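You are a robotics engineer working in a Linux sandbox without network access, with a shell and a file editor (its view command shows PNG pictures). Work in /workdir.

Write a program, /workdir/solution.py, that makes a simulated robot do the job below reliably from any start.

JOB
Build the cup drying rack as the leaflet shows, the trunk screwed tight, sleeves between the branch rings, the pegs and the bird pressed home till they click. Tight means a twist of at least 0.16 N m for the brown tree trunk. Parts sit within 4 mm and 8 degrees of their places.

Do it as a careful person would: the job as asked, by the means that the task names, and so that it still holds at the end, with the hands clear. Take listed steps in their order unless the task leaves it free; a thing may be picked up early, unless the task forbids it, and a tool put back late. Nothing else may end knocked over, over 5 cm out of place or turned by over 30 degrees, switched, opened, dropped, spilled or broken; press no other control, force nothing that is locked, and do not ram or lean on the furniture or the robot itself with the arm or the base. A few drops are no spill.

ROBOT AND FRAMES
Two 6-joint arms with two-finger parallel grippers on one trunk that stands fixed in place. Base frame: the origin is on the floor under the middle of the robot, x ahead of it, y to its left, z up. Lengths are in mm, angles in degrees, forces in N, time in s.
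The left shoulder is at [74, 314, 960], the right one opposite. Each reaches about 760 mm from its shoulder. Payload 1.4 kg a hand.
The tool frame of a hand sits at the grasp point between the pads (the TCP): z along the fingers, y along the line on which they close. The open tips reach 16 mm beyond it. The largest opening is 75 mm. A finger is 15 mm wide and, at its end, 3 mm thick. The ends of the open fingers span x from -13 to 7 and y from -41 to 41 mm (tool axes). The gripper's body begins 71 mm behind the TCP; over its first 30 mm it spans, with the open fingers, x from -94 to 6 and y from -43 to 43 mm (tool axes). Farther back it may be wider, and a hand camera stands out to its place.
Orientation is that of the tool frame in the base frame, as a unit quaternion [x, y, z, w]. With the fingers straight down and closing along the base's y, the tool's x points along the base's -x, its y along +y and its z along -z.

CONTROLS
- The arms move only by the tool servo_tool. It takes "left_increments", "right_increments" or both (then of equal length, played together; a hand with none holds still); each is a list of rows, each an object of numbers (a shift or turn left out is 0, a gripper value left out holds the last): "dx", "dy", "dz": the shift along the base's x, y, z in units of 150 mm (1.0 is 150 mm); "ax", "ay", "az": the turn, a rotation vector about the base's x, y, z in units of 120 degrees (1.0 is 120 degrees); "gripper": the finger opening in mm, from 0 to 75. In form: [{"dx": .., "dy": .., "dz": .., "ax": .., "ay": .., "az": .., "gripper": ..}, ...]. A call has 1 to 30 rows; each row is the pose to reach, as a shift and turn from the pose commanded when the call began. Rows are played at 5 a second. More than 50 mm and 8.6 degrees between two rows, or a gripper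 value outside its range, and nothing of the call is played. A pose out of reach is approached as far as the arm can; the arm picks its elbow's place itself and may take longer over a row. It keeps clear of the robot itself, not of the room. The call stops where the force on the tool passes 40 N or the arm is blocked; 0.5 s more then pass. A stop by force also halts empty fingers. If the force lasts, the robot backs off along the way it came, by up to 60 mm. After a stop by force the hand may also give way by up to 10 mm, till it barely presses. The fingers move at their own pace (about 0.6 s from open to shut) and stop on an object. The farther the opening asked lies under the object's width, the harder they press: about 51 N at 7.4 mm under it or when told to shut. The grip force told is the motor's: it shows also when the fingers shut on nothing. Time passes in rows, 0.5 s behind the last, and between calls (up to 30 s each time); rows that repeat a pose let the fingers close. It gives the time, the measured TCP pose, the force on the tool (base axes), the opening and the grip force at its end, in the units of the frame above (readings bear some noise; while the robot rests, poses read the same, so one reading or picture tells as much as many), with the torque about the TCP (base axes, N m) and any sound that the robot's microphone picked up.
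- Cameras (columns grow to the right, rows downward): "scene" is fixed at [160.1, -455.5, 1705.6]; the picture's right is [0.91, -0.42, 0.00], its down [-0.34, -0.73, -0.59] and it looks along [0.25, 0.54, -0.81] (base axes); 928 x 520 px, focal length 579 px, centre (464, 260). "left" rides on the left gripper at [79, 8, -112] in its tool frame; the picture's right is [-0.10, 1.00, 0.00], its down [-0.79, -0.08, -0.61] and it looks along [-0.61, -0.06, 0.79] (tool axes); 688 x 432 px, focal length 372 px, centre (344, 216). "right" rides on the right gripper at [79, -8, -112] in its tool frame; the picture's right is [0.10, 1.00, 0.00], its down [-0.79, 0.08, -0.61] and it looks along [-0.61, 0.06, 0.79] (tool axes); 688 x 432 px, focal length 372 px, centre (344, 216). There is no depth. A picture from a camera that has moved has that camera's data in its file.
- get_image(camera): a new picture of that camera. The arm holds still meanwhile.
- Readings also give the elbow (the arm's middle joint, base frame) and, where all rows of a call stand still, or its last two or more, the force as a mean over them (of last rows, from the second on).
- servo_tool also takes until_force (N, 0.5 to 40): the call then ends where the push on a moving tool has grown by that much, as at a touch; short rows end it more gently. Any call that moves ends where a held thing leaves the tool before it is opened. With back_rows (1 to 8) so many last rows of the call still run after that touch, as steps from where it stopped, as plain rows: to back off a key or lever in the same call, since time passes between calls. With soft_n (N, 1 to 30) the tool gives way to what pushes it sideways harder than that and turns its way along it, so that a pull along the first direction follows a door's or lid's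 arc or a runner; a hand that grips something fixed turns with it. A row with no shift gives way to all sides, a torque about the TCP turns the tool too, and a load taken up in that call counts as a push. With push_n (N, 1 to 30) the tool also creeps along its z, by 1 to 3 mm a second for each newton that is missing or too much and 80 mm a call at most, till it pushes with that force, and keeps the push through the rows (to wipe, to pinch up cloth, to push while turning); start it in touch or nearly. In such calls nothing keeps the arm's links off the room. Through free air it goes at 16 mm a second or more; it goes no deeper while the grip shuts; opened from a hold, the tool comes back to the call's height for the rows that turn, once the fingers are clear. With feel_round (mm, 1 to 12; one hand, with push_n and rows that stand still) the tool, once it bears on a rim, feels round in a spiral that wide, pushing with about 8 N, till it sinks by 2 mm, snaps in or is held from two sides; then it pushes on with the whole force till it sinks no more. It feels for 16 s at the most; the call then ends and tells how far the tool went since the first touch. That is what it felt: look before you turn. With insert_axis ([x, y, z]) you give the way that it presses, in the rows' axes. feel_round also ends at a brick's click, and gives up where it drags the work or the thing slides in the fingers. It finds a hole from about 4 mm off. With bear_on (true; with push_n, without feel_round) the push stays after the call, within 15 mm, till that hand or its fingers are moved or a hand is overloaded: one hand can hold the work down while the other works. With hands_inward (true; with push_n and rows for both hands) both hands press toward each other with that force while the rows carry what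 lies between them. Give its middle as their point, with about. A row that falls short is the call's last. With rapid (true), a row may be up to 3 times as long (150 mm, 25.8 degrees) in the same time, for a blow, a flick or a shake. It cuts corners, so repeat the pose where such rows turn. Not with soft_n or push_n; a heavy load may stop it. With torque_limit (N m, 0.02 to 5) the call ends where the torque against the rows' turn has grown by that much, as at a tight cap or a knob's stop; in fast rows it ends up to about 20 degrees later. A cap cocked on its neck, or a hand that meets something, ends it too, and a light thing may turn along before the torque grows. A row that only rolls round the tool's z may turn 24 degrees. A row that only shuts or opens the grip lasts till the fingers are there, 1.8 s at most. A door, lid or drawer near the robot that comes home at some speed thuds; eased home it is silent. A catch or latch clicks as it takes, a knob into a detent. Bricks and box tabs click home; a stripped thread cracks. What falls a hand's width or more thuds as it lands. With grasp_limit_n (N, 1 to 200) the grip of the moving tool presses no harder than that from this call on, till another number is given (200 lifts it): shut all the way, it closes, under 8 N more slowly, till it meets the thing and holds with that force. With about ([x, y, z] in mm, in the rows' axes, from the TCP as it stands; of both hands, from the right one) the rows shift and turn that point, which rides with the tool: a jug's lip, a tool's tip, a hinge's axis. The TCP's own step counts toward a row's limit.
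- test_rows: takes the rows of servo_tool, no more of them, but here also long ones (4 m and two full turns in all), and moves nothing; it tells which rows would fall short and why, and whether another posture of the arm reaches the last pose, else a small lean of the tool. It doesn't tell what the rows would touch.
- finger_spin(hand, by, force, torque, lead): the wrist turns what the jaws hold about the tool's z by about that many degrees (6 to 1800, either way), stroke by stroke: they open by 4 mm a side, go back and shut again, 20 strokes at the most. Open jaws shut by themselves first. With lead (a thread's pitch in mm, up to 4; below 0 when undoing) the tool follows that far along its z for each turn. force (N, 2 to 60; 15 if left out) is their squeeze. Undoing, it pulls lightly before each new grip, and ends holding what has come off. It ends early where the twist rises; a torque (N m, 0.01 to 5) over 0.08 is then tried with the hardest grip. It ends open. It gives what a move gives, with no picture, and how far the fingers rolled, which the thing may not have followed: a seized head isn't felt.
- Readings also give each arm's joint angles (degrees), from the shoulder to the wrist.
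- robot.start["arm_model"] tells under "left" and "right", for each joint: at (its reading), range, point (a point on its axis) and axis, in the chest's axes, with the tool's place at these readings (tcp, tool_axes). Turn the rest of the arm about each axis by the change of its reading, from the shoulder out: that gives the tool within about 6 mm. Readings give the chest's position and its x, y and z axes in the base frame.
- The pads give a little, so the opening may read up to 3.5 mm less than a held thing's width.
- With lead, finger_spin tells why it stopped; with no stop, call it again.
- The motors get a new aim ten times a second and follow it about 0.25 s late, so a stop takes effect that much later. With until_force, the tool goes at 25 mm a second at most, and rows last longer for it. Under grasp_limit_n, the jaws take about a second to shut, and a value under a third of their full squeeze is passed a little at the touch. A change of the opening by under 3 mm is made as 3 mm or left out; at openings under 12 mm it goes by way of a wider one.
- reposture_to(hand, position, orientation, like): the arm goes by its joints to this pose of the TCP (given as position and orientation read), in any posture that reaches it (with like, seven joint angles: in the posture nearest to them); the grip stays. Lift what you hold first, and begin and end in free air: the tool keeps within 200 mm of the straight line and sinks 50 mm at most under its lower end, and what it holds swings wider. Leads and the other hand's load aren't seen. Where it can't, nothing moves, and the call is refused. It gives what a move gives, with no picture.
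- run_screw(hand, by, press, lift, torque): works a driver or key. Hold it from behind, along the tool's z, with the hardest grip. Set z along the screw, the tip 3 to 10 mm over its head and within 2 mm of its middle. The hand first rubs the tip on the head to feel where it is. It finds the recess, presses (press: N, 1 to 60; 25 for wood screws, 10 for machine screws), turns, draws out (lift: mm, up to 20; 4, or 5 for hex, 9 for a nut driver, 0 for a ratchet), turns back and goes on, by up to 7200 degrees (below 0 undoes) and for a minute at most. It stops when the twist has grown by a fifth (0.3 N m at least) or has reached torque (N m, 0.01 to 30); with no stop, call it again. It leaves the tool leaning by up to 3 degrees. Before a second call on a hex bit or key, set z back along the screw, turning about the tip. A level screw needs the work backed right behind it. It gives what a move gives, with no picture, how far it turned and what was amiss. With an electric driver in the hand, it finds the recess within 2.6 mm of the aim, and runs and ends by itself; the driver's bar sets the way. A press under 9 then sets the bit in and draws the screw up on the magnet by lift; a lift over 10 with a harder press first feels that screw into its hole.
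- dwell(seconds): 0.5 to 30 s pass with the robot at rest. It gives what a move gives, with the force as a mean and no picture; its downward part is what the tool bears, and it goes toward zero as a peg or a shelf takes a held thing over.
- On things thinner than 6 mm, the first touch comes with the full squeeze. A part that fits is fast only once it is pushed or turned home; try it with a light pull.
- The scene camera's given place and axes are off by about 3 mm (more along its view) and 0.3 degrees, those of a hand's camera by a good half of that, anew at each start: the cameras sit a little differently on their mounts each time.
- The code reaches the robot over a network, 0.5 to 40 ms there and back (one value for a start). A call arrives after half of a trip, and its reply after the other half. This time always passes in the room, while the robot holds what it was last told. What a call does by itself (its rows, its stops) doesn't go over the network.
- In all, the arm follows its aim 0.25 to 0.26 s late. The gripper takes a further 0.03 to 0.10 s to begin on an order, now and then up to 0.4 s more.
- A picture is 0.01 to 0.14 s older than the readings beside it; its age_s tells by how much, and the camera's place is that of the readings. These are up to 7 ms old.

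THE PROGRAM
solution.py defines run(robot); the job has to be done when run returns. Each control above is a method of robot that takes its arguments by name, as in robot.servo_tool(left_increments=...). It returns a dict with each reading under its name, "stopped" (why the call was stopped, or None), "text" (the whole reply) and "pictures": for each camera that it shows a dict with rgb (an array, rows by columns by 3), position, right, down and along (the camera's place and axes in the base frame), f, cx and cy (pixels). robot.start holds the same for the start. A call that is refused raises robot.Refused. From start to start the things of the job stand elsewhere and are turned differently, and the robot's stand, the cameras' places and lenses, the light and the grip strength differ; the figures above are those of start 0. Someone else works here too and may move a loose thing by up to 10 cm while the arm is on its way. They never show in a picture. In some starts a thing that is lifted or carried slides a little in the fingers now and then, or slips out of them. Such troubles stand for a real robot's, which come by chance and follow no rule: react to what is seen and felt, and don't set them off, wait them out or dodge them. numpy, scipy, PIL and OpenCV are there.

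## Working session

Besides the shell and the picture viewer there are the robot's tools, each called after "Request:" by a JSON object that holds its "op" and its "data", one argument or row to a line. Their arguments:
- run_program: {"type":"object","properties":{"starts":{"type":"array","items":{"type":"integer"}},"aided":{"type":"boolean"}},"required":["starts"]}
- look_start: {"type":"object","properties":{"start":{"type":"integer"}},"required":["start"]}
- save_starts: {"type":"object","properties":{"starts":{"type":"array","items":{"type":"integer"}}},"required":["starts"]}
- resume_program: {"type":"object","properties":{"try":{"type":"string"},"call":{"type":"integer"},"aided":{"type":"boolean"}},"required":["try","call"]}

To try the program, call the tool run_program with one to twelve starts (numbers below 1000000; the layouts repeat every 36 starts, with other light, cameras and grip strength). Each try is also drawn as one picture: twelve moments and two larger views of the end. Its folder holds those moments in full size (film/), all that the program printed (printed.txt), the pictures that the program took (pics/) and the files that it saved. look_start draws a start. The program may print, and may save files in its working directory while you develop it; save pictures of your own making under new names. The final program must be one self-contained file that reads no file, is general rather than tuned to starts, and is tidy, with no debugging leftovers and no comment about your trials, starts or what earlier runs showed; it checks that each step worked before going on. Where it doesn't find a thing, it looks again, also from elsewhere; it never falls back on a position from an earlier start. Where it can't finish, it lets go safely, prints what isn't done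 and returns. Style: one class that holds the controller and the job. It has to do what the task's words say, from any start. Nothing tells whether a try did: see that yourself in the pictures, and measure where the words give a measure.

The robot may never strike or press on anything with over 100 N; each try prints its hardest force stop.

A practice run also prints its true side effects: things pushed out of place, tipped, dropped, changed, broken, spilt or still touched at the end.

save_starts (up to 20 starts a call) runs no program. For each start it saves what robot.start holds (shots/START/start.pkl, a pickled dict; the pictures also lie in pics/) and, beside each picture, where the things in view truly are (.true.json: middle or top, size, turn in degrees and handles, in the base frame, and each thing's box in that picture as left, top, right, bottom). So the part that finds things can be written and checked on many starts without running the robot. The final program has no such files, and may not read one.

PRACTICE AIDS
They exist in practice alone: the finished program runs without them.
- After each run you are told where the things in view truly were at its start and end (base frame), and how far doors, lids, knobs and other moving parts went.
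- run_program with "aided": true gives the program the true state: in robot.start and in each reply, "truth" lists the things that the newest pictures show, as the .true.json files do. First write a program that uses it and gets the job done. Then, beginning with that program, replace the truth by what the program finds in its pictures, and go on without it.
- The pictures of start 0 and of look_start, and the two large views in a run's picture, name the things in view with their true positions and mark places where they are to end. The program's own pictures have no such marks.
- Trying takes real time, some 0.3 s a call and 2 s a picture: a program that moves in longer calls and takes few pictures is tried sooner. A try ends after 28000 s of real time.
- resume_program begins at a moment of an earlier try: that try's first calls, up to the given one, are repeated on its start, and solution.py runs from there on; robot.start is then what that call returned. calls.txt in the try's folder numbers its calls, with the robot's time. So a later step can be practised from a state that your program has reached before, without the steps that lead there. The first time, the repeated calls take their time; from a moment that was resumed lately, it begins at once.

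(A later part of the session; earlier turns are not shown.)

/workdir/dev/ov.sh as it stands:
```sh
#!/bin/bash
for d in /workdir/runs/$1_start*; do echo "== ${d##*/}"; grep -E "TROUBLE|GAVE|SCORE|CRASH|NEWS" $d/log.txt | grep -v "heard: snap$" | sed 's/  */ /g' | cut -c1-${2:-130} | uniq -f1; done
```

Request:
{"op": "run_program", "data": {
  "starts": [1548,1549,1550,1551,1552,1553,1554,1555,1556,1557,1606,1677],
  "aided": true
}}

```text
start 1548: the program ran to its end; ended at 1328 s after 791 calls; force stops 0; side effects: none; picture: runs/072_start1548/film.png
truly, at the start (base frame, mm): green rack base middle [470.0, 69.0, 763.0], turned 145.0 degrees; white plate hoop middle [399.0, 407.0, 784.0], turned -91.0 degrees; white plate hoop middle [399.0, 367.0, 784.0], turned -91.0 degrees; white plate hoop middle [398.0, 327.0, 784.0], turned -91.0 degrees; white plate hoop middle [398.0, 287.0, 784.0], turned -91.0 degrees; blue spoon holder middle [379.0, -145.0, 775.0], turned 91.0 degrees; large green branch ring middle [574.0, -155.0, 762.0], turned 91.0 degrees; brown trunk sleeve middle [428.0, -249.0, 759.0], turned 91.0 degrees; medium orange branch ring middle [472.0, -153.0, 762.0], turned 91.0 degrees; brown trunk sleeve middle [429.0, -304.0, 759.0], turned 91.0 degrees; small pink branch ring middle [499.0, -272.0, 762.0], turned 91.0 degrees; short yellow peg middle [519.0, 421.0, 780.0], turned 89.0 degrees; short yellow peg middle [519.0, 371.0, 780.0], turned 89.0 degrees; short yellow peg middle [518.0, 321.0, 780.0], turned 89.0 degrees; short yellow peg middle [518.0, 271.0, 780.0], turned 89.0 degrees; tall teal peg middle [569.0, 420.0, 803.0], turned 89.0 degrees
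truly, at the end (base frame, mm): green rack base middle [449.0, 65.0, 763.0], turned 55.0 degrees; white plate hoop middle [384.0, -27.0, 788.0], turned -125.0 degrees; white plate hoop middle [400.0, -4.0, 788.0], turned -125.0 degrees; white plate hoop middle [415.0, 18.0, 788.0], turned -125.0 degrees; white plate hoop middle [431.0, 40.0, 788.0], turned -125.0 degrees; blue spoon holder middle [496.0, 48.0, 779.0], turned 106.0 degrees; large green branch ring middle [428.0, 98.0, 858.0], turned 145.0 degrees; brown trunk sleeve middle [428.0, 97.0, 869.0], turned 125.0 degrees; medium orange branch ring middle [428.0, 97.0, 892.0], turned 145.0 degrees; brown trunk sleeve middle [428.0, 97.0, 903.0], turned 143.0 degrees; small pink branch ring middle [428.0, 97.0, 926.0], turned 146.0 degrees; short yellow peg middle [440.0, 157.0, 784.0], turned 55.0 degrees; short yellow peg middle [538.0, 88.0, 784.0], turned 54.0 degrees; short yellow peg middle [505.0, 111.0, 784.0], turned 63.0 degrees; short yellow peg middle [473.0, 134.0, 784.0], turned 44.0 degrees; tall teal peg middle [562.0, 122.0, 807.0], turned 54.0 degrees
The rack is built.
seated 20 calls 791 real 1697

start 1549: the program ran to its end; ended at 1353 s after 816 calls; force stops 0; side effects: none; picture: runs/072_start1549/film.png
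truly, at the start (base frame, mm): green rack base middle [507.0, -26.0, 763.0], turned -96.0 degrees; white plate hoop middle [406.0, 327.0, 784.0], turned -94.0 degrees; white plate hoop middle [403.0, 287.0, 784.0], turned -94.0 degrees; white plate hoop middle [401.0, 247.0, 784.0], turned -94.0 degrees; white plate hoop middle [398.0, 207.0, 784.0], turned -94.0 degrees; blue spoon holder middle [352.0, -236.0, 775.0], turned 88.0 degrees; large green branch ring middle [546.0, -259.0, 762.0], turned 88.0 degrees; brown trunk sleeve middle [395.0, -343.0, 759.0], turned 88.0 degrees; medium orange branch ring middle [445.0, -250.0, 762.0], turned 88.0 degrees; brown trunk sleeve middle [392.0, -398.0, 759.0], turned 88.0 degrees; small pink branch ring middle [464.0, -371.0, 762.0], turned 88.0 degrees; short yellow peg middle [527.0, 333.0, 780.0], turned 86.0 degrees; short yellow peg middle [524.0, 283.0, 780.0], turned 86.0 degrees; short yellow peg middle [520.0, 233.0, 780.0], turned 86.0 degrees; short yellow peg middle [516.0, 184.0, 780.0], turned 86.0 degrees; tall teal peg middle [577.0, 330.0, 803.0], turned 86.0 degrees
truly, at the end (base frame, mm): green rack base middle [421.0, -19.0, 763.0], turned 42.0 degrees; white plate hoop middle [338.0, -94.0, 788.0], turned -138.0 degrees; white plate hoop middle [379.0, -58.0, 788.0], turned -138.0 degrees; white plate hoop middle [401.0, -38.0, 788.0], turned -138.0 degrees; white plate hoop middle [359.0, -76.0, 788.0], turned -138.0 degrees; blue spoon holder middle [463.0, -46.0, 779.0], turned 118.0 degrees; large green branch ring middle [408.0, 17.0, 858.0], turned 132.0 degrees; medium orange branch ring middle [408.0, 17.0, 892.0], turned 132.0 degrees; small pink branch ring middle [408.0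, 17.0, 926.0], turned 132.0 degrees; short yellow peg middle [514.0, -17.0, 784.0], turned 53.0 degrees; short yellow peg middle [487.0, 13.0, 784.0], turned 60.0 degrees; tall teal peg middle [465.0, 100.0, 807.0], turned 49.0 degrees; tall teal peg middle [491.0, 71.0, 807.0], turned 62.0 degrees; tall teal peg middle [545.0, 11.0, 807.0], turned 66.0 degrees; tall teal peg middle [518.0, 41.0, 807.0], turned 72.0 degrees; brown tree trunk middle [408.0, 17.0, 852.0], turned 142.0 degrees
The rack is built.
seated 20 calls 816 real 1704

start 1550: the program ran to its end; ended at 1323 s after 783 calls; force stops 0; side effects: none; picture: runs/072_start1550/film.png
truly, at the start (base frame, mm): green rack base middle [440.0, -49.0, 763.0], turned -179.0 degrees; white plate hoop middle [406.0, 260.0, 784.0], turned -90.0 degrees; white plate hoop middle [406.0, 220.0, 784.0], turned -90.0 degrees; white plate hoop middle [406.0, 180.0, 784.0], turned -90.0 degrees; white plate hoop middle [406.0, 140.0, 784.0], turned -90.0 degrees; blue spoon holder middle [342.0, -283.0, 775.0], turned 89.0 degrees; large green branch ring middle [537.0, -301.0, 762.0], turned 89.0 degrees; brown trunk sleeve middle [374.0, -381.0, 759.0], turned -86.0 degrees; medium orange branch ring middle [435.0, -295.0, 762.0], turned 89.0 degrees; brown trunk sleeve middle [386.0, -444.0, 759.0], turned 89.0 degrees; small pink branch ring middle [462.0, -404.0, 762.0], turned -176.0 degrees; short yellow peg middle [526.0, 275.0, 780.0], turned 90.0 degrees; short yellow peg middle [526.0, 225.0, 780.0], turned 90.0 degrees; short yellow peg middle [526.0, 175.0, 780.0], turned 90.0 degrees; short yellow peg middle [526.0, 125.0, 780.0], turned 90.0 degrees; tall teal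 peg middle [576.0, 275.0, 803.0], turned 90.0 degrees
truly, at the end (base frame, mm): green rack base middle [366.0, -65.0, 763.0], turned 34.0 degrees; white plate hoop middle [340.0, -83.0, 788.0], turned -146.0 degrees; white plate hoop middle [318.0, -98.0, 788.0], turned -146.0 degrees; white plate hoop middle [296.0, -113.0, 788.0], turned -146.0 degrees; white plate hoop middle [273.0, -128.0, 788.0], turned -146.0 degrees; blue spoon holder middle [404.0, -98.0, 779.0], turned 117.0 degrees; large green branch ring middle [357.0, -27.0, 858.0], turned 124.0 degrees; brown trunk sleeve middle [357.0, -28.0, 869.0], turned -26.0 degrees; medium orange branch ring middle [357.0, -28.0, 892.0], turned 124.0 degrees; brown trunk sleeve middle [357.0, -28.0, 903.0], turned -162.0 degrees; small pink branch ring middle [357.0, -28.0, 926.0], turned -147.0 degrees; short yellow peg middle [457.0, -76.0, 784.0], turned 56.0 degrees; short yellow peg middle [435.0, -43.0, 784.0], turned 53.0 degrees; short yellow peg middle [390.0, 24.0, 784.0], turned 68.0 degrees; short yellow peg middle [413.0, -10.0, 784.0], turned 34.0 degrees; tall teal peg middle [448.0, 14.0, 807.0], turned 55.0 degrees
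The rack is built.
seated 20 calls 783 real 1690

start 1551: the program ran to its end; ended at 1378 s after 811 calls; force stops 0; side effects: none; picture: runs/072_start1551/film.png
truly, at the start (base frame, mm): green rack base middle [520.0, 72.0, 763.0], turned -149.0 degrees; white plate hoop middle [456.0, 410.0, 784.0], turned -90.0 degrees; white plate hoop middle [456.0, 370.0, 784.0], turned -90.0 degrees; white plate hoop middle [456.0, 330.0, 784.0], turned -90.0 degrees; white plate hoop middle [456.0, 290.0, 784.0], turned -90.0 degrees; blue spoon holder middle [407.0, -132.0, 775.0], turned 89.0 degrees; large green branch ring middle [602.0, -152.0, 762.0], turned 89.0 degrees; brown trunk sleeve middle [452.0, -238.0, 759.0], turned 89.0 degrees; medium orange branch ring middle [500.0, -144.0, 762.0], turned 89.0 degrees; brown trunk sleeve middle [460.0, -312.0, 759.0], turned -88.0 degrees; small pink branch ring middle [521.0, -265.0, 762.0], turned 89.0 degrees; short yellow peg middle [576.0, 425.0, 780.0], turned 90.0 degrees; short yellow peg middle [576.0, 375.0, 780.0], turned 90.0 degrees; short yellow peg middle [576.0, 325.0, 780.0], turned 90.0 degrees; short yellow peg middle [576.0, 275.0, 780.0], turned 90.0 degrees; tall teal peg middle [626.0, 425.0, 803.0], turned 90.0 degrees
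truly, at the end (base frame, mm): green rack base middle [461.0, 82.0, 763.0], turned 52.0 degrees; white plate hoop middle [393.0, -8.0, 788.0], turned -128.0 degrees; white plate hoop middle [409.0, 15.0, 788.0], turned -127.0 degrees; white plate hoop middle [426.0, 35.0, 788.0], turned -128.0 degrees; white plate hoop middle [443.0, 57.0, 788.0], turned -128.0 degrees; blue spoon holder middle [507.0, 63.0, 779.0], turned 102.0 degrees; large green branch ring middle [442.0, 115.0, 858.0], turned 142.0 degrees; brown trunk sleeve middle [442.0, 115.0, 869.0], turned 127.0 degrees; medium orange branch ring middle [442.0, 114.0, 892.0], turned 142.0 degrees; brown trunk sleeve middle [442.0, 114.0, 903.0], turned -127.0 degrees; short yellow peg middle [488.0, 149.0, 784.0], turned 26.0 degrees; short yellow peg middle [552.0, 100.0, 784.0], turned 63.0 degrees; short yellow peg middle [520.0, 125.0, 784.0], turned 70.0 degrees; tall teal peg middle [577.0, 134.0, 807.0], turned 62.0 degrees; tall teal peg middle [546.0, 158.0, 807.0], turned 60.0 degrees; tall teal peg middle [514.0, 183.0, 807.0], turned 70.0 degrees
The rack is built.
seated 20 calls 811 real 1746

start 1552: the program ran to its end; ended at 1251 s after 750 calls; force stops 0; side effects: none; picture: runs/072_start1552/film.png
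truly, at the start (base frame, mm): green rack base middle [360.0, 2.0, 763.0], turned -2.0 degrees; white plate hoop middle [309.0, 336.0, 784.0], turned -98.0 degrees; white plate hoop middle [304.0, 297.0, 784.0], turned -98.0 degrees; white plate hoop middle [298.0, 257.0, 784.0], turned -98.0 degrees; white plate hoop middle [292.0, 217.0, 784.0], turned -98.0 degrees; blue spoon holder middle [278.0, -214.0, 775.0], turned 80.0 degrees; large green branch ring middle [469.0, -283.0, 762.0], turned 178.0 degrees; brown trunk sleeve middle [306.0, -326.0, 759.0], turned 80.0 degrees; medium orange branch ring middle [368.0, -241.0, 762.0], turned 80.0 degrees; brown trunk sleeve middle [296.0, -380.0, 759.0], turned 80.0 degrees; small pink branch ring middle [370.0, -363.0, 762.0], turned 80.0 degrees; short yellow peg middle [430.0, 333.0, 780.0], turned 82.0 degrees; short yellow peg middle [423.0, 284.0, 780.0], turned 82.0 degrees; short yellow peg middle [416.0, 235.0, 780.0], turned 82.0 degrees; short yellow peg middle [408.0, 185.0, 780.0], turned 82.0 degrees; tall teal peg middle [480.0, 326.0, 803.0], turned 82.0 degrees
truly, at the end (base frame, mm): green rack base middle [364.0, -16.0, 763.0], turned 40.0 degrees; white plate hoop middle [278.0, -88.0, 788.0], turned -140.0 degrees; white plate hoop middle [299.0, -71.0, 788.0], turned -140.0 degrees; white plate hoop middle [340.0, -36.0, 788.0], turned -140.0 degrees; white plate hoop middle [320.0, -54.0, 788.0], turned -140.0 degrees; blue spoon holder middle [404.0, -44.0, 779.0], turned 94.0 degrees; large green branch ring middle [351.0, 20.0, 858.0], turned -140.0 degrees; brown trunk sleeve middle [352.0, 20.0, 869.0], turned 145.0 degrees; medium orange branch ring middle [352.0, 20.0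, 892.0], turned 130.0 degrees; brown trunk sleeve middle [352.0, 20.0, 903.0], turned -166.0 degrees; small pink branch ring middle [351.0, 20.0, 926.0], turned 130.0 degrees; short yellow peg middle [430.0, 14.0, 784.0], turned 46.0 degrees; short yellow peg middle [456.0, -17.0, 784.0], turned 52.0 degrees; short yellow peg middle [405.0, 44.0, 784.0], turned 32.0 degrees; tall teal peg middle [462.0, 41.0, 807.0], turned 42.0 degrees; tall teal peg middle [411.0, 102.0, 807.0], turned 55.0 degrees
The rack is built.
seated 20 calls 750 real 1618

start 1553: the program ran to its end; ended at 1318 s after 802 calls; force stops 0; side effects: none; picture: runs/072_start1553/film.png
truly, at the start (base frame, mm): green rack base middle [364.0, 64.0, 763.0], turned -160.0 degrees; white plate hoop middle [288.0, 400.0, 784.0], turned -89.0 degrees; white plate hoop middle [288.0, 360.0, 784.0], turned -89.0 degrees; white plate hoop middle [289.0, 320.0, 784.0], turned -89.0 degrees; white plate hoop middle [290.0, 280.0, 784.0], turned -89.0 degrees; blue spoon holder middle [281.0, -131.0, 775.0], turned 88.0 degrees; large green branch ring middle [475.0, -152.0, 762.0], turned 88.0 degrees; brown trunk sleeve middle [324.0, -237.0, 759.0], turned 88.0 degrees; medium orange branch ring middle [373.0, -144.0, 762.0], turned 88.0 degrees; brown trunk sleeve middle [322.0, -292.0, 759.0], turned 88.0 degrees; small pink branch ring middle [393.0, -265.0, 762.0], turned 88.0 degrees; short yellow peg middle [407.0, 417.0, 780.0], turned 91.0 degrees; short yellow peg middle [408.0, 367.0, 780.0], turned 91.0 degrees; short yellow peg middle [409.0, 317.0, 780.0], turned 91.0 degrees; short yellow peg middle [410.0, 267.0, 780.0], turned 91.0 degrees; tall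 teal peg middle [457.0, 417.0, 803.0], turned 91.0 degrees
truly, at the end (base frame, mm): green rack base middle [405.0, 77.0, 763.0], turned 56.0 degrees; white plate hoop middle [341.0, -15.0, 788.0], turned -124.0 degrees; white plate hoop middle [356.0, 7.0, 788.0], turned -124.0 degrees; white plate hoop middle [387.0, 52.0, 788.0], turned -125.0 degrees; white plate hoop middle [372.0, 30.0, 788.0], turned -125.0 degrees; blue spoon holder middle [451.0, 62.0, 779.0], turned 82.0 degrees; large green branch ring middle [383.0, 110.0, 858.0], turned 146.0 degrees; brown trunk sleeve middle [383.0, 109.0, 869.0], turned 108.0 degrees; medium orange branch ring middle [383.0, 109.0, 892.0], turned 146.0 degrees; brown trunk sleeve middle [383.0, 110.0, 903.0], turned 83.0 degrees; small pink branch ring middle [383.0, 109.0, 926.0], turned 146.0 degrees; short yellow peg middle [395.0, 169.0, 784.0], turned 64.0 degrees; short yellow peg middle [461.0, 124.0, 784.0], turned 65.0 degrees; short yellow peg middle [494.0, 101.0, 784.0], turned 77.0 degrees; brown tree trunk middle [383.0, 109.0, 852.0], turned 138.0 degrees; red bird middle [385.0, 112.0, 946.0], turned 54.0 degrees
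The rack is built.
seated 20 calls 802 real 1716

start 1554: the program ran to its end; ended at 2001 s after 1028 calls; force stops 0; side effects: none; picture: runs/072_start1554/film.png
truly, at the start (base frame, mm): green rack base middle [418.0, 62.0, 763.0], turned 25.0 degrees; white plate hoop middle [347.0, 398.0, 784.0], turned -89.0 degrees; white plate hoop middle [348.0, 358.0, 784.0], turned -89.0 degrees; white plate hoop middle [348.0, 318.0, 784.0], turned -89.0 degrees; white plate hoop middle [349.0, 278.0, 784.0], turned -89.0 degrees; blue spoon holder middle [305.0, -149.0, 775.0], turned 88.0 degrees; large green branch ring middle [499.0, -170.0, 762.0], turned 88.0 degrees; brown trunk sleeve middle [348.0, -255.0, 759.0], turned 88.0 degrees; medium orange branch ring middle [397.0, -162.0, 762.0], turned 88.0 degrees; brown trunk sleeve middle [361.0, -314.0, 759.0], turned -32.0 degrees; small pink branch ring middle [420.0, -297.0, 762.0], turned -81.0 degrees; short yellow peg middle [467.0, 415.0, 780.0], turned 91.0 degrees; short yellow peg middle [468.0, 365.0, 780.0], turned 91.0 degrees; short yellow peg middle [468.0, 315.0, 780.0], turned 91.0 degrees; short yellow peg middle [469.0, 265.0, 780.0], turned 91.0 degrees; tall teal peg middle [517.0, 415.0, 803.0], turned 91.0 degrees
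truly, at the end (base frame, mm): green rack base middle [385.0, 57.0, 763.0], turned 48.0 degrees; white plate hoop middle [329.0, -6.0, 788.0], turned -132.0 degrees; white plate hoop middle [346.0, 355.0, 784.0], turned -87.0 degrees; white plate hoop middle [364.0, 34.0, 788.0], turned -132.0 degrees; white plate hoop middle [347.0, 14.0, 788.0], turned -132.0 degrees; blue spoon holder middle [305.0, -149.0, 775.0], turned 88.0 degrees; large green branch ring middle [499.0, -170.0, 762.0], turned 88.0 degrees; brown trunk sleeve middle [348.0, -255.0, 759.0], turned 88.0 degrees; medium orange branch ring middle [397.0, -162.0, 762.0], turned 88.0 degrees; brown trunk sleeve middle [361.0, -314.0, 759.0], turned -32.0 degrees; small pink branch ring middle [420.0, -297.0, 762.0], turned -81.0 degrees; short yellow peg middle [477.0, 69.0, 784.0], turned 46.0 degrees; short yellow peg middle [447.0, 96.0, 784.0], turned 51.0 degrees; short yellow peg middle [417.0, 123.0, 784.0], turned 33.0 degrees; short yellow peg middle [387.0, 150.0, 784.0], turned 58.0 degrees; tall teal peg middle [505.0, 101.0, 807.0], turned 53.0 degrees
Not done or not sure: no hoop was found; not put in: hoop, holder, green ring, sleeve, orange ring, sleeve, pink ring, bird
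seated 12 calls 1028 real 2253

start 1555: the program ran to its end; ended at 1347 s after 803 calls; force stops 0; side effects: none; picture: runs/072_start1555/film.png
truly, at the start (base frame, mm): green rack base middle [409.0, 72.0, 763.0], turned 163.0 degrees; white plate hoop middle [363.0, 413.0, 784.0], turned -89.0 degrees; white plate hoop middle [364.0, 373.0, 784.0], turned -89.0 degrees; white plate hoop middle [364.0, 333.0, 784.0], turned -89.0 degrees; white plate hoop middle [365.0, 293.0, 784.0], turned -89.0 degrees; blue spoon holder middle [323.0, -121.0, 775.0], turned 83.0 degrees; large green branch ring middle [515.0, -158.0, 762.0], turned 83.0 degrees; brown trunk sleeve middle [357.0, -231.0, 759.0], turned 83.0 degrees; medium orange branch ring middle [414.0, -142.0, 762.0], turned 83.0 degrees; brown trunk sleeve middle [329.0, -301.0, 759.0], turned 13.0 degrees; small pink branch ring middle [424.0, -264.0, 762.0], turned 83.0 degrees; short yellow peg middle [483.0, 429.0, 780.0], turned 91.0 degrees; short yellow peg middle [484.0, 379.0, 780.0], turned 91.0 degrees; short yellow peg middle [484.0, 329.0, 780.0], turned 91.0 degrees; short yellow peg middle [485.0, 279.0, 780.0], turned 91.0 degrees; tall teal peg middle [533.0, 430.0, 803.0], turned 91.0 degrees
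truly, at the end (base frame, mm): green rack base middle [387.0, 78.0, 763.0], turned 58.0 degrees; white plate hoop middle [327.0, -16.0, 788.0], turned -122.0 degrees; white plate hoop middle [341.0, 6.0, 788.0], turned -122.0 degrees; white plate hoop middle [355.0, 30.0, 788.0], turned -122.0 degrees; white plate hoop middle [370.0, 52.0, 788.0], turned -122.0 degrees; blue spoon holder middle [434.0, 64.0, 779.0], turned 96.0 degrees; large green branch ring middle [364.0, 110.0, 858.0], turned 147.0 degrees; brown trunk sleeve middle [364.0, 109.0, 869.0], turned 125.0 degrees; medium orange branch ring middle [364.0, 109.0, 892.0], turned 148.0 degrees; brown trunk sleeve middle [364.0, 109.0, 903.0], turned -11.0 degrees; small pink branch ring middle [364.0, 109.0, 926.0], turned 148.0 degrees; short yellow peg middle [441.0, 126.0, 784.0], turned 61.0 degrees; short yellow peg middle [475.0, 105.0, 784.0], turned 60.0 degrees; tall teal peg middle [497.0, 140.0, 807.0], turned 57.0 degrees; tall teal peg middle [464.0, 162.0, 807.0], turned 61.0 degrees; tall teal peg middle [396.0, 205.0, 807.0], turned 66.0 degrees
The rack is built.
seated 20 calls 803 real 1644

start 1556: the program ran to its end; ended at 1359 s after 814 calls; force stops 0; side effects: none; picture: runs/072_start1556/film.png
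truly, at the start (base frame, mm): green rack base middle [488.0, 10.0, 763.0], turned -171.0 degrees; white plate hoop middle [394.0, 361.0, 784.0], turned -92.0 degrees; white plate hoop middle [393.0, 321.0, 784.0], turned -92.0 degrees; white plate hoop middle [391.0, 281.0, 784.0], turned -92.0 degrees; white plate hoop middle [390.0, 241.0, 784.0], turned -92.0 degrees; blue spoon holder middle [344.0, -188.0, 775.0], turned 90.0 degrees; large green branch ring middle [539.0, -201.0, 762.0], turned 90.0 degrees; brown trunk sleeve middle [392.0, -292.0, 759.0], turned 90.0 degrees; medium orange branch ring middle [437.0, -197.0, 762.0], turned 90.0 degrees; brown trunk sleeve middle [382.0, -335.0, 759.0], turned 10.0 degrees; small pink branch ring middle [462.0, -317.0, 762.0], turned 90.0 degrees; short yellow peg middle [515.0, 372.0, 780.0], turned 88.0 degrees; short yellow peg middle [513.0, 322.0, 780.0], turned 88.0 degrees; short yellow peg middle [511.0, 272.0, 780.0], turned 88.0 degrees; short yellow peg middle [510.0, 222.0, 780.0], turned 88.0 degrees; tall teal peg middle [565.0, 370.0, 803.0], turned 88.0 degrees
truly, at the end (base frame, mm): green rack base middle [444.0, 30.0, 763.0], turned 44.0 degrees; white plate hoop middle [402.0, -10.0, 788.0], turned -136.0 degrees; white plate hoop middle [422.0, 9.0, 788.0], turned -136.0 degrees; white plate hoop middle [383.0, -29.0, 788.0], turned -136.0 degrees; white plate hoop middle [364.0, -48.0, 788.0], turned -136.0 degrees; blue spoon holder middle [487.0, 6.0, 779.0], turned 105.0 degrees; large green branch ring middle [430.0, 66.0, 858.0], turned 134.0 degrees; brown trunk sleeve middle [429.0, 66.0, 903.0], turned 135.0 degrees; medium orange branch ring middle [429.0, 65.0, 892.0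], turned 134.0 degrees; brown trunk sleeve middle [429.0, 66.0, 869.0], turned 59.0 degrees; small pink branch ring middle [429.0, 66.0, 926.0], turned 134.0 degrees; short yellow peg middle [536.0, 36.0, 784.0], turned 47.0 degrees; short yellow peg middle [508.0, 65.0, 784.0], turned 74.0 degrees; tall teal peg middle [566.0, 65.0, 807.0], turned 53.0 degrees; tall teal peg middle [538.0, 94.0, 807.0], turned 61.0 degrees; tall teal peg middle [482.0, 151.0, 807.0], turned 65.0 degrees
The rack is built.
seated 20 calls 814 real 1625

start 1557: the program ran to its end; ended at 1421 s after 849 calls; force stops 0; side effects: none; picture: runs/072_start1557/film.png
truly, at the start (base frame, mm): green rack base middle [390.0, 125.0, 763.0], turned -92.0 degrees; white plate hoop middle [330.0, 457.0, 784.0], turned -91.0 degrees; white plate hoop middle [329.0, 417.0, 784.0], turned -91.0 degrees; white plate hoop middle [328.0, 377.0, 784.0], turned -91.0 degrees; white plate hoop middle [328.0, 337.0, 784.0], turned -91.0 degrees; blue spoon holder middle [300.0, -79.0, 775.0], turned 88.0 degrees; large green branch ring middle [494.0, -102.0, 762.0], turned 88.0 degrees; brown trunk sleeve middle [342.0, -185.0, 759.0], turned 88.0 degrees; medium orange branch ring middle [392.0, -92.0, 762.0], turned 88.0 degrees; brown trunk sleeve middle [340.0, -240.0, 759.0], turned 88.0 degrees; small pink branch ring middle [423.0, -218.0, 762.0], turned -31.0 degrees; short yellow peg middle [450.0, 470.0, 780.0], turned 89.0 degrees; short yellow peg middle [449.0, 420.0, 780.0], turned 89.0 degrees; short yellow peg middle [448.0, 370.0, 780.0], turned 89.0 degrees; short yellow peg middle [447.0, 320.0, 780.0], turned 89.0 degrees; tall teal peg middle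 [500.0, 469.0, 803.0], turned 89.0 degrees
truly, at the end (base frame, mm): green rack base middle [383.0, 124.0, 763.0], turned 51.0 degrees; white plate hoop middle [312.0, 36.0, 788.0], turned -129.0 degrees; white plate hoop middle [329.0, 58.0, 788.0], turned -129.0 degrees; white plate hoop middle [347.0, 79.0, 788.0], turned -129.0 degrees; white plate hoop middle [364.0, 99.0, 788.0], turned -129.0 degrees; blue spoon holder middle [428.0, 104.0, 779.0], turned 83.0 degrees; large green branch ring middle [364.0, 157.0, 858.0], turned 142.0 degrees; brown trunk sleeve middle [364.0, 157.0, 869.0], turned 123.0 degrees; medium orange branch ring middle [364.0, 157.0, 892.0], turned 141.0 degrees; brown trunk sleeve middle [364.0, 157.0, 903.0], turned 131.0 degrees; small pink branch ring middle [364.0, 157.0, 926.0], turned 50.0 degrees; short yellow peg middle [442.0, 165.0, 784.0], turned 60.0 degrees; short yellow peg middle [411.0, 191.0, 784.0], turned 27.0 degrees; short yellow peg middle [473.0, 140.0, 784.0], turned 54.0 degrees; short yellow peg middle [380.0, 216.0, 784.0], turned 67.0 degrees; tall teal peg middle [438.0, 223.0, 807.0], turned 47.0 degrees
The rack is built.
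seated 20 calls 849 real 1746

start 1606: the program ran to its end; ended at 1538 s after 925 calls; force stops 0; side effects: none; picture: runs/072_start1606/film.png
truly, at the start (base frame, mm): green rack base middle [515.0, 90.0, 763.0], turned 167.0 degrees; white plate hoop middle [456.0, 410.0, 784.0], turned -90.0 degrees; white plate hoop middle [456.0, 370.0, 784.0], turned -90.0 degrees; white plate hoop middle [456.0, 330.0, 784.0], turned -90.0 degrees; white plate hoop middle [456.0, 290.0, 784.0], turned -90.0 degrees; blue spoon holder middle [401.0, -111.0, 775.0], turned 92.0 degrees; large green branch ring middle [596.0, -120.0, 762.0], turned 92.0 degrees; brown trunk sleeve middle [451.0, -214.0, 759.0], turned 92.0 degrees; medium orange branch ring middle [494.0, -118.0, 762.0], turned 92.0 degrees; brown trunk sleeve middle [463.0, -283.0, 759.0], turned 158.0 degrees; small pink branch ring middle [522.0, -237.0, 762.0], turned 92.0 degrees; short yellow peg middle [576.0, 425.0, 780.0], turned 90.0 degrees; short yellow peg middle [576.0, 375.0, 780.0], turned 90.0 degrees; short yellow peg middle [576.0, 325.0, 780.0], turned 90.0 degrees; short yellow peg middle [576.0, 275.0, 780.0], turned 90.0 degrees; tall teal peg middle [626.0, 425.0, 803.0], turned 90.0 degrees
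truly, at the end (base frame, mm): green rack base middle [452.0, 92.0, 763.0], turned 55.0 degrees; white plate hoop middle [389.0, 0.0, 788.0], turned -124.0 degrees; white plate hoop middle [404.0, 22.0, 788.0], turned -125.0 degrees; white plate hoop middle [419.0, 44.0, 788.0], turned -125.0 degrees; white plate hoop middle [435.0, 66.0, 788.0], turned -125.0 degrees; blue spoon holder middle [499.0, 76.0, 779.0], turned 101.0 degrees; large green branch ring middle [431.0, 124.0, 858.0], turned 145.0 degrees; brown trunk sleeve middle [431.0, 124.0, 869.0], turned 127.0 degrees; medium orange branch ring middle [431.0, 124.0, 892.0], turned 145.0 degrees; brown trunk sleeve middle [431.0, 124.0, 903.0], turned 118.0 degrees; small pink branch ring middle [431.0, 124.0, 926.0], turned 145.0 degrees; short yellow peg middle [509.0, 138.0, 784.0], turned 58.0 degrees; short yellow peg middle [541.0, 115.0, 784.0], turned 63.0 degrees; short yellow peg middle [476.0, 161.0, 784.0], turned 38.0 degrees; tall teal peg middle [565.0, 150.0, 807.0], turned 63.0 degrees; tall teal peg middle [532.0, 173.0, 807.0], turned 67.0 degrees
The rack is built.
seated 20 calls 925 real 1914

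start 1677: the program ran to its end; ended at 1366 s after 817 calls; force stops 0; side effects: none; picture: runs/072_start1677/film.png
truly, at the start (base frame, mm): green rack base middle [520.0, 38.0, 763.0], turned 11.0 degrees; white plate hoop middle [456.0, 410.0, 784.0], turned -90.0 degrees; white plate hoop middle [456.0, 370.0, 784.0], turned -90.0 degrees; white plate hoop middle [456.0, 330.0, 784.0], turned -90.0 degrees; white plate hoop middle [456.0, 290.0, 784.0], turned -90.0 degrees; blue spoon holder middle [399.0, -154.0, 775.0], turned 94.0 degrees; large green branch ring middle [608.0, -143.0, 762.0], turned -111.0 degrees; brown trunk sleeve middle [452.0, -256.0, 759.0], turned 94.0 degrees; medium orange branch ring middle [492.0, -159.0, 762.0], turned 94.0 degrees; brown trunk sleeve middle [456.0, -311.0, 759.0], turned 94.0 degrees; small pink branch ring middle [524.0, -277.0, 762.0], turned 94.0 degrees; short yellow peg middle [576.0, 425.0, 780.0], turned 90.0 degrees; short yellow peg middle [576.0, 375.0, 780.0], turned 90.0 degrees; short yellow peg middle [576.0, 325.0, 780.0], turned 90.0 degrees; short yellow peg middle [576.0, 275.0, 780.0], turned 90.0 degrees; tall teal peg middle [626.0, 425.0, 803.0], turned 90.0 degrees
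truly, at the end (base frame, mm): green rack base middle [474.0, 82.0, 763.0], turned 45.0 degrees; white plate hoop middle [395.0, 3.0, 788.0], turned -136.0 degrees; white plate hoop middle [414.0, 23.0, 788.0], turned -135.0 degrees; white plate hoop middle [433.0, 41.0, 788.0], turned -136.0 degrees; white plate hoop middle [452.0, 60.0, 788.0], turned -136.0 degrees; blue spoon holder middle [517.0, 58.0, 779.0], turned 98.0 degrees; large green branch ring middle [460.0, 118.0, 858.0], turned -45.0 degrees; brown trunk sleeve middle [460.0, 118.0, 869.0], turned 134.0 degrees; medium orange branch ring middle [459.0, 117.0, 892.0], turned 135.0 degrees; brown trunk sleeve middle [460.0, 118.0, 903.0], turned -156.0 degrees; small pink branch ring middle [460.0, 118.0, 926.0], turned 135.0 degrees; short yellow peg middle [566.0, 88.0, 785.0], turned 45.0 degrees; short yellow peg middle [482.0, 174.0, 785.0], turned 63.0 degrees; short yellow peg middle [538.0, 117.0, 784.0], turned 59.0 degrees; short yellow peg middle [510.0, 145.0, 784.0], turned 35.0 degrees; tall teal peg middle [512.0, 203.0, 807.0], turned 60.0 degrees
The rack is built.
seated 20 calls 817 real 1644
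```

```bash
cd /workdir; dev/ov.sh 072 170; grep -n "FOUND" runs/072_start1554/log.txt | cut -c1-900; sed -n '/CHECKPOINT step 9/,$p' runs/072_start1554/log.txt | grep -v "lined up\|dropped\|  at \[" | cut -c1-150 | head -90
```

```text
== 072_start1548
 791 SCORE 16 ok [] g0 o0 p1
== 072_start1549
 343 NEWS heard: snap stopped in row 6 (left hand): the arm was blocked; the commanded pose is now the measured one
 383 NEWS left hand out of reach, approached as far as the arm can: row 1 (row 1: the arm can't take that pose from this posture; short by 0.0 mm and 4.0 degrees)
 599 TROUBLE the holder was not where it had been
 816 SCORE 16 BAD ['hoop [3, -1, 0] y0 t6'] g0 o0 p0
== 072_start1550
 368 NEWS left hand out of reach, approached as far as the arm can: row 1 (row 1: the arm can't take that pose from this posture; short by 0.0 mm and 4.0 degrees)
 717 TROUBLE the pink ring was not where it had been
 783 SCORE 16 ok [] g0 o0 p-1
== 072_start1551
 811 SCORE 16 ok [] g0 o0 p1
== 072_start1552
 750 SCORE 16 ok [] g0 o0 p0
== 072_start1553
 802 SCORE 16 ok [] g0 o0 p0
== 072_start1554
 494 TROUBLE no hoop was found
 540 TROUBLE the hoop was not where it had been
 915 TROUBLE no hoop was found
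1024 GAVE UP 12 no hoop was found
1028 SCORE 16 BAD ['hoop [226, 228, -4] y-45 t7', 'holder [-221, -30, -4] y0 t0', 'green [-106, -273, -96] y40 t0', 'sleeve [-271, -217, -110] y0 t0', 'orange [-169, -191
== 072_start1555
 560 TROUBLE the holder was not where it had been
 803 SCORE 16 ok [] g-1 o0 p0
== 072_start1556
 814 SCORE 16 ok [] g0 o0 p0
== 072_start1557
 672 NEWS right hand out of reach, approached as far as the arm can: row 1 (row 1: the arm can't take that pose from this posture; short by 0.0 mm and 3.0 degrees)
 681 TROUBLE the fingers missed the orange ring
 798 TROUBLE the bird was not where it had been
 849 SCORE 16 ok [] g1 o0 p-1
== 072_start1606
 267 TROUBLE the trunk was not seen on its stud
 925 SCORE 16 ok [] g0 o0 p0
== 072_start1677
 817 SCORE 16 ok [] g0 o0 p0
16:  43 FOUND 16 [('hol', 307, -154, 0.9), ('sle', 360, -320, 1.0), ('pin', 420, -304, 0.89), ('bir', 293, -260, 1.05), ('tru', 511, -316, 0.69), ('gre', 496, -176, 0.84), ('sle', 346, -260, 1.0), ('ora', 395, -167, 0.94), ('tea', 521, 416, 0.89), ('yel', 473, 313, 0.85), ('yel', 470, 416, 1.0), ('yel', 470, 366, 0.84), ('tea', 519, 366, 0.95), ('tea', 522, 317, 0.94), ('tea', 522, 267, 0.92), ('yel', 474, 263, 0.65)]
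 481 CHECKPOINT step 9 t=1063
 494 TROUBLE no hoop was found
 494 CHECKPOINT trouble t=1102
 498 search base 1.00 201 [387.26  56.99 764.76   0.35  -0.22  47.4 ]
 498 gap 15.638182849294424
 498 base off [2.74 1.01 0.  ] 3.1421141220830293
 510 plan hoop [353. 398. 749.] worth 16.6 margin 13.0
 510 take hoop [353. 398. 749.] tilt 5 z 64 [ 17.  23. 116.  36.   1.  17.]
 512   seen 0.52/121 [ 3.4  2.1  0.4  0.1 -0.2  0.6]
 516 tray [411. 344.   1.]
 518 tray [411. 344.   1.]
 520 tray [411. 344.   1.]
 522 tray [414. 344.   1.]
 524 tray [414. 344.   1.]
 526 tray [414. 344.   1.]
 528 tray [414. 344.   1.]
 540 TROUBLE the hoop was not where it had been
 540 CHECKPOINT trouble t=1235
 544 search base 1.00 204 [388.54  58.34 764.5    0.53  -0.16  47.78]
 546 tray [414. 344.   1.]
 548 tray [414. 344.   1.]
 550 tray [414. 341.   1.]
 552 tray [414. 341.   1.]
 554 tray [414. 344.   1.]
 556 tray [414. 344.   1.]
 558 tray [414. 341.   1.]
 558 gap 15.95780468286506
 558 base off [ 1.46 -0.34  0.  ] 2.7554477462869897
 558 plan hoop [353. 320. 749.] worth 16.6 margin 10.5
 558 take hoop [353. 320. 749.] tilt 5 z 64 [  4.  21. 119.  35.   0.   3.]
 560   seen 0.50/109 [ 0.7  2.1  0.2  0.4 -0.1  0.5]
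 564 tray [411. 344.   1.]
 566 tray [411. 344.   1.]
 568 tray [414. 341.   1.]
 570 tray [414. 341.   1.]
 570 TROUBLE the hoop was not where it had been
 570 CHECKPOINT trouble t=1300
 574 search base 0.94 191 [388.14  54.17 764.37   0.1   -0.13  47.37]
 574 gap 15.95780468286506
 574 base off [1.86 3.83 0.  ] 3.166055295295223
 574 plan hoop [353. 319. 749.] worth 16.6 margin 12.8
 574 take hoop [353. 319. 749.] tilt 5 z 64 [  3.  21. 120.  35.   0.   3.]
 576   seen 0.55/125 [ 1.4  1.5  0.3  0.3 -0.2  0.1]
 580 tray [411. 344.   1.]
 582 tray [411. 344.   1.]
 584 tray [414. 341.   1.]
 586 tray [414. 341.   1.]
 588 tray [414. 341.   1.]
 590 tray [414. 341.   1.]
 592 tray [414. 341.   1.]
 594 TROUBLE the hoop was not where it had been
 594 CHECKPOINT trouble t=1349
 598 search base 1.00 197 [387.15  56.92 764.44   0.41   0.02  47.59]
 600 tray [414. 344.   1.]
 602 tray [414. 344.   1.]
 604 tray [414. 341.   1.]
 606 tray [414. 341.   1.]
 608 tray [414. 344.   1.]
 610 tray [414. 344.   1.]
 612 tray [414. 341.   1.]
 612 gap 15.95780468286506
 612 base off [2.85 1.08 0.  ] 2.9502243184929284
 612 plan hoop [353. 319. 749.] worth 16.6 margin 9.9
 612 take hoop [353. 319. 749.] tilt 5 z 64 [  4.  21. 120.  35.   0.   3.]
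 614   seen 0.65/148 [ 1.4  1.3 -0.2  0.5 -0.1  0.3]
 618   grip 11.2 off [-0.4  0.7 -0.3 -0.2 -0.2  0. ] moved [-0.1 -0.2  0.2]
 621   lifted held 0.37/67 w0.37 by [ 1.   0.1 -0.2  0.1  0.1  0. ]
 621   enter margin 13.1 [-41.  41.  84.  51.  -0.   1.]
 621 route 4 lack -2 gap 40 [24. 16.] tried 30
 636   MISS hoop attempt (0.3, 0) []
 655   IN hoop attempt (4, 0) [0.7, 1.3, 1.3, 1.7, 2.0, 2.8, 7.2]
 660   freed 0.97/244 lean 0.6
 662   CHECK hoop 0.98/230 [-0.   0.4 -0.3] lean 0.3 yaw 0.2 click False base 0.81/138 by [ 1.6 -0.9  0.5 -0.1 -0.2  0.2]
 662 CHECKPOINT step 10 t=1471
 662 plan hoop [354. 283. 749.] worth 16.0 margin 4.1
 662 take hoop [354. 283. 749.] tilt 10 z 64 [ -3.  17. 125.  28.  -1.  -4.]
 662 route 4 lack -4 gap 40 [ 8. 18.] tried 35
 666   seen 0.54/119 [-2.8  1.6 -0.4  0.3 -0.1 -0.2]
 670 tray [411. 344.   1.]
 672 tray [411. 344.   1.]
 674 tray [414. 341.   1.]
 676 tray [414. 341.   1.]
 678 tray [414. 341.   1.]
 680 tray [414. 341.   1.]
 682 tray [414. 341.   1.]
 682 TROUBLE the hoop was not where it had been
 682 CHECKPOINT trouble t=1513
 686 search base 1.00 178 [389.46  55.66 764.9    0.09  -0.04  47.54]
 686 gap 15.95780468286506
 686 base off [0.54 2.34 0.  ] 2.9936477385302
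```

```bash
cd /workdir; ls runs/072_start1554 | head -50; ls runs/072_start1554/pics | wc -l; wc -l dev/*.py; grep -n "hoop" runs/072_start1554/log.txt | head -60
```

```text
calls.txt
film
film.png
log.txt
meta.pkl
o0003.jpg
o0014.jpg
o0024.jpg
o0026.jpg
o0028.jpg
o0031.jpg
o0033.jpg
o0035.jpg
o0037.jpg
o0039.jpg
o0041.jpg
o0043.jpg
o0055.jpg
o0058.jpg
o0064.jpg
o0066.jpg
o0070.jpg
o0074.jpg
o0089.jpg
o0095.jpg
o0124.jpg
o0132.jpg
o0140.jpg
o0148.jpg
o0156.jpg
o0164.jpg
o0172.jpg
o0180.jpg
o0188.jpg
o0196.jpg
o0204.jpg
o0213.jpg
o0225.jpg
o0228.jpg
o0235.jpg
o0237.jpg
o0241.jpg
o0250.jpg
o0255.jpg
o0258.jpg
o0264.jpg
o0266.jpg
o0270.jpg
o0276.jpg
o0281.jpg
638
      7 dev/L.py
     16 dev/M.py
      5 dev/S.py
     17 dev/a1.py
     76 dev/a2.py
     36 dev/a3.py
     33 dev/b1.py
     25 dev/b2.py
      7 dev/b3.py
      7 dev/b4.py
     14 dev/b5.py
     23 dev/b6.py
      9 dev/b7.py
     14 dev/b8.py
   1205 dev/core.py
    174 dev/core0.py
    939 dev/core_039.py
   1008 dev/core_041.py
   1039 dev/core_042.py
   1069 dev/core_046.py
   1075 dev/core_047.py
   1156 dev/core_053.py
   1170 dev/core_057.py
   1180 dev/core_061.py
   1203 dev/core_066.py
     13 dev/cr.py
     22 dev/dbg.py
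    152 dev/e1.py
     23 dev/e10.py
     14 dev/e11.py
     12 dev/e12.py
     15 dev/e13.py
     29 dev/e14.py
     36 dev/e15.py
     29 dev/e16.py
     29 dev/e17.py
     15 dev/e18.py
     35 dev/e2.py
     11 dev/e20.py
     18 dev/e21.py
     20 dev/e22.py
     25 dev/e23.py
     18 dev/e24.py
      6 dev/e25.py
     15 dev/e3.py
     23 dev/e30.py
     23 dev/e31.py
     21 dev/e32.py
     26 dev/e33.py
     19 dev/e34.py
     34 dev/e4.py
     20 dev/e5.py
     21 dev/e6.py
     20 dev/e7.py
     26 dev/e8.py
     20 dev/e9.py
      8 dev/ed.py
     16 dev/edge.py
     11 dev/f1.py
   1817 dev/final_v1.py
   1871 dev/final_v2.py
     11 dev/g1.py
     18 dev/g2.py
     18 dev/g3.py
      8 dev/g4.py
    174 dev/geo.py
     10 dev/h1.py
     21 dev/h2.py
     24 dev/h3.py
     17 dev/h4.py
      7 dev/h5.py
     70 dev/harness.py
     30 dev/k1.py
     20 dev/k2.py
     24 dev/k3.py
    117 dev/kit.py
     10 dev/lasts.py
     13 dev/lay.py
     72 dev/lib0.py
      7 dev/load.py
      7 dev/m0.py
      2 dev/m1.py
      9 dev/ml.py
      9 dev/mont.py
     45 dev/p1.py
     41 dev/shapefit.py
    152 dev/shapes.py
     16 dev/st.py
      4 dev/t1.py
     12 dev/t2.py
      4 dev/t3.py
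     14 dev/t4.py
     20 dev/t5.py
      9 dev/t6.py
     25 dev/t7.py
     18 dev/t8.py
     25 dev/t9.py
    278 dev/vis.py
    248 dev/vis_042.py
    269 dev/vis_047.py
     12 dev/x1.py
  17910 total
234: 494 TROUBLE no hoop was found
239: 510 plan hoop [353. 398. 749.] worth 16.6 margin 13.0
240: 510 take hoop [353. 398. 749.] tilt 5 z 64 [ 17.  23. 116.  36.   1.  17.]
249: 540 TROUBLE the hoop was not where it had been
261: 558 plan hoop [353. 320. 749.] worth 16.6 margin 10.5
262: 558 take hoop [353. 320. 749.] tilt 5 z 64 [  4.  21. 119.  35.   0.   3.]
268: 570 TROUBLE the hoop was not where it had been
273: 574 plan hoop [353. 319. 749.] worth 16.6 margin 12.8
274: 574 take hoop [353. 319. 749.] tilt 5 z 64 [  3.  21. 120.  35.   0.   3.]
283: 594 TROUBLE the hoop was not where it had been
295: 612 plan hoop [353. 319. 749.] worth 16.6 margin 9.9
296: 612 take hoop [353. 319. 749.] tilt 5 z 64 [  4.  21. 120.  35.   0.   3.]
309: 636   MISS hoop attempt (0.3, 0) []
314: 655   IN hoop attempt (4, 0) [0.7, 1.3, 1.3, 1.7, 2.0, 2.8, 7.2]
316: 662   CHECK hoop 0.98/230 [-0.   0.4 -0.3] lean 0.3 yaw 0.2 click False base 0.81/138 by [ 1.6 -0.9  0.5 -0.1 -0.2  0.2]
318: 662 plan hoop [354. 283. 749.] worth 16.0 margin 4.1
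319: 662 take hoop [354. 283. 749.] tilt 10 z 64 [ -3.  17. 125.  28.  -1.  -4.]
329: 682 TROUBLE the hoop was not where it had been
334: 686 plan hoop [355. 282. 749.] worth 16.0 margin 4.1
335: 686 take hoop [355. 282. 749.] tilt 10 z 64 [ -3.  17. 125.  28.  -1.  -4.]
345: 706   IN hoop attempt (0.3, 0) []
348: 717   CHECK hoop 0.96/228 [ 0.4 -0.   0.3] lean 0.2 yaw 0.3 click False base 1.00/147 by [ 2.3 -1.   0.6 -0.4 -0.   0.2]
350: 717 plan hoop [352. 362. 749.] worth 15.9 margin 4.1
351: 717 take hoop [352. 362. 749.] tilt 10 z 64 [ 11.  18. 124.  29.   2.  10.]
360: 736 TROUBLE the hoop was not where it had been
365: 740 plan hoop [354. 360. 749.] worth 15.9 margin 4.1
366: 740 take hoop [354. 360. 749.] tilt 10 z 64 [ 11.  18. 123.  29.   2.  11.]
375: 758 TROUBLE the hoop was not where it had been
384: 770 plan hoop [352. 363. 749.] worth 15.9 margin 4.1
385: 770 take hoop [352. 363. 749.] tilt 10 z 64 [ 12.  18. 124.  29.   2.  11.]
394: 788 TROUBLE the hoop was not where it had been
399: 792 plan hoop [350. 362. 749.] worth 15.9 margin 4.1
400: 792 take hoop [350. 362. 749.] tilt 10 z 64 [ 11.  17. 124.  29.   2.  11.]
409: 822 TROUBLE the hoop was not where it had been
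421: 840 plan hoop [354. 360. 749.] worth 15.9 margin 4.1
422: 840 take hoop [354. 360. 749.] tilt 10 z 64 [ 11.  18. 123.  29.   2.  11.]
431: 870 TROUBLE the hoop was not where it had been
436: 874 plan hoop [352. 398. 749.] worth 15.9 margin 4.1
437: 874 take hoop [352. 398. 749.] tilt 10 z 64 [ 18.  20. 121.  30.   3.  17.]
447: 895   IN hoop attempt (0.3, 0) []
449: 902   CHECK hoop 0.97/232 [0.2 0.2 0.3] lean 0.3 yaw -0.1 click False base 0.97/111 by [ 0.8 -1.   0.6 -0.5  0.   0. ]
451: 915 TROUBLE no hoop was found
456: 931 TROUBLE no hoop was found
468: 961 TROUBLE no hoop was found
473: 977 TROUBLE no hoop was found
485:1007 TROUBLE no hoop was found
490:1024 TROUBLE no hoop was found
492:1024 GAVE UP 12 no hoop was found
494:1028 SCORE 16 BAD ['hoop [226, 228, -4] y-45 t7', 'holder [-221, -30, -4] y0 t0', 'green  [-106, -273, -96] y40 t0', 'sleeve [-271, -217, -110] y0 t0', 'orange [-169, -191, -130] y40 t0', 'sleeve [-306, -266, -110] y0 t0', 'pink [-254, -299, -164] y-39 t0'] g40 o40 p-39
```

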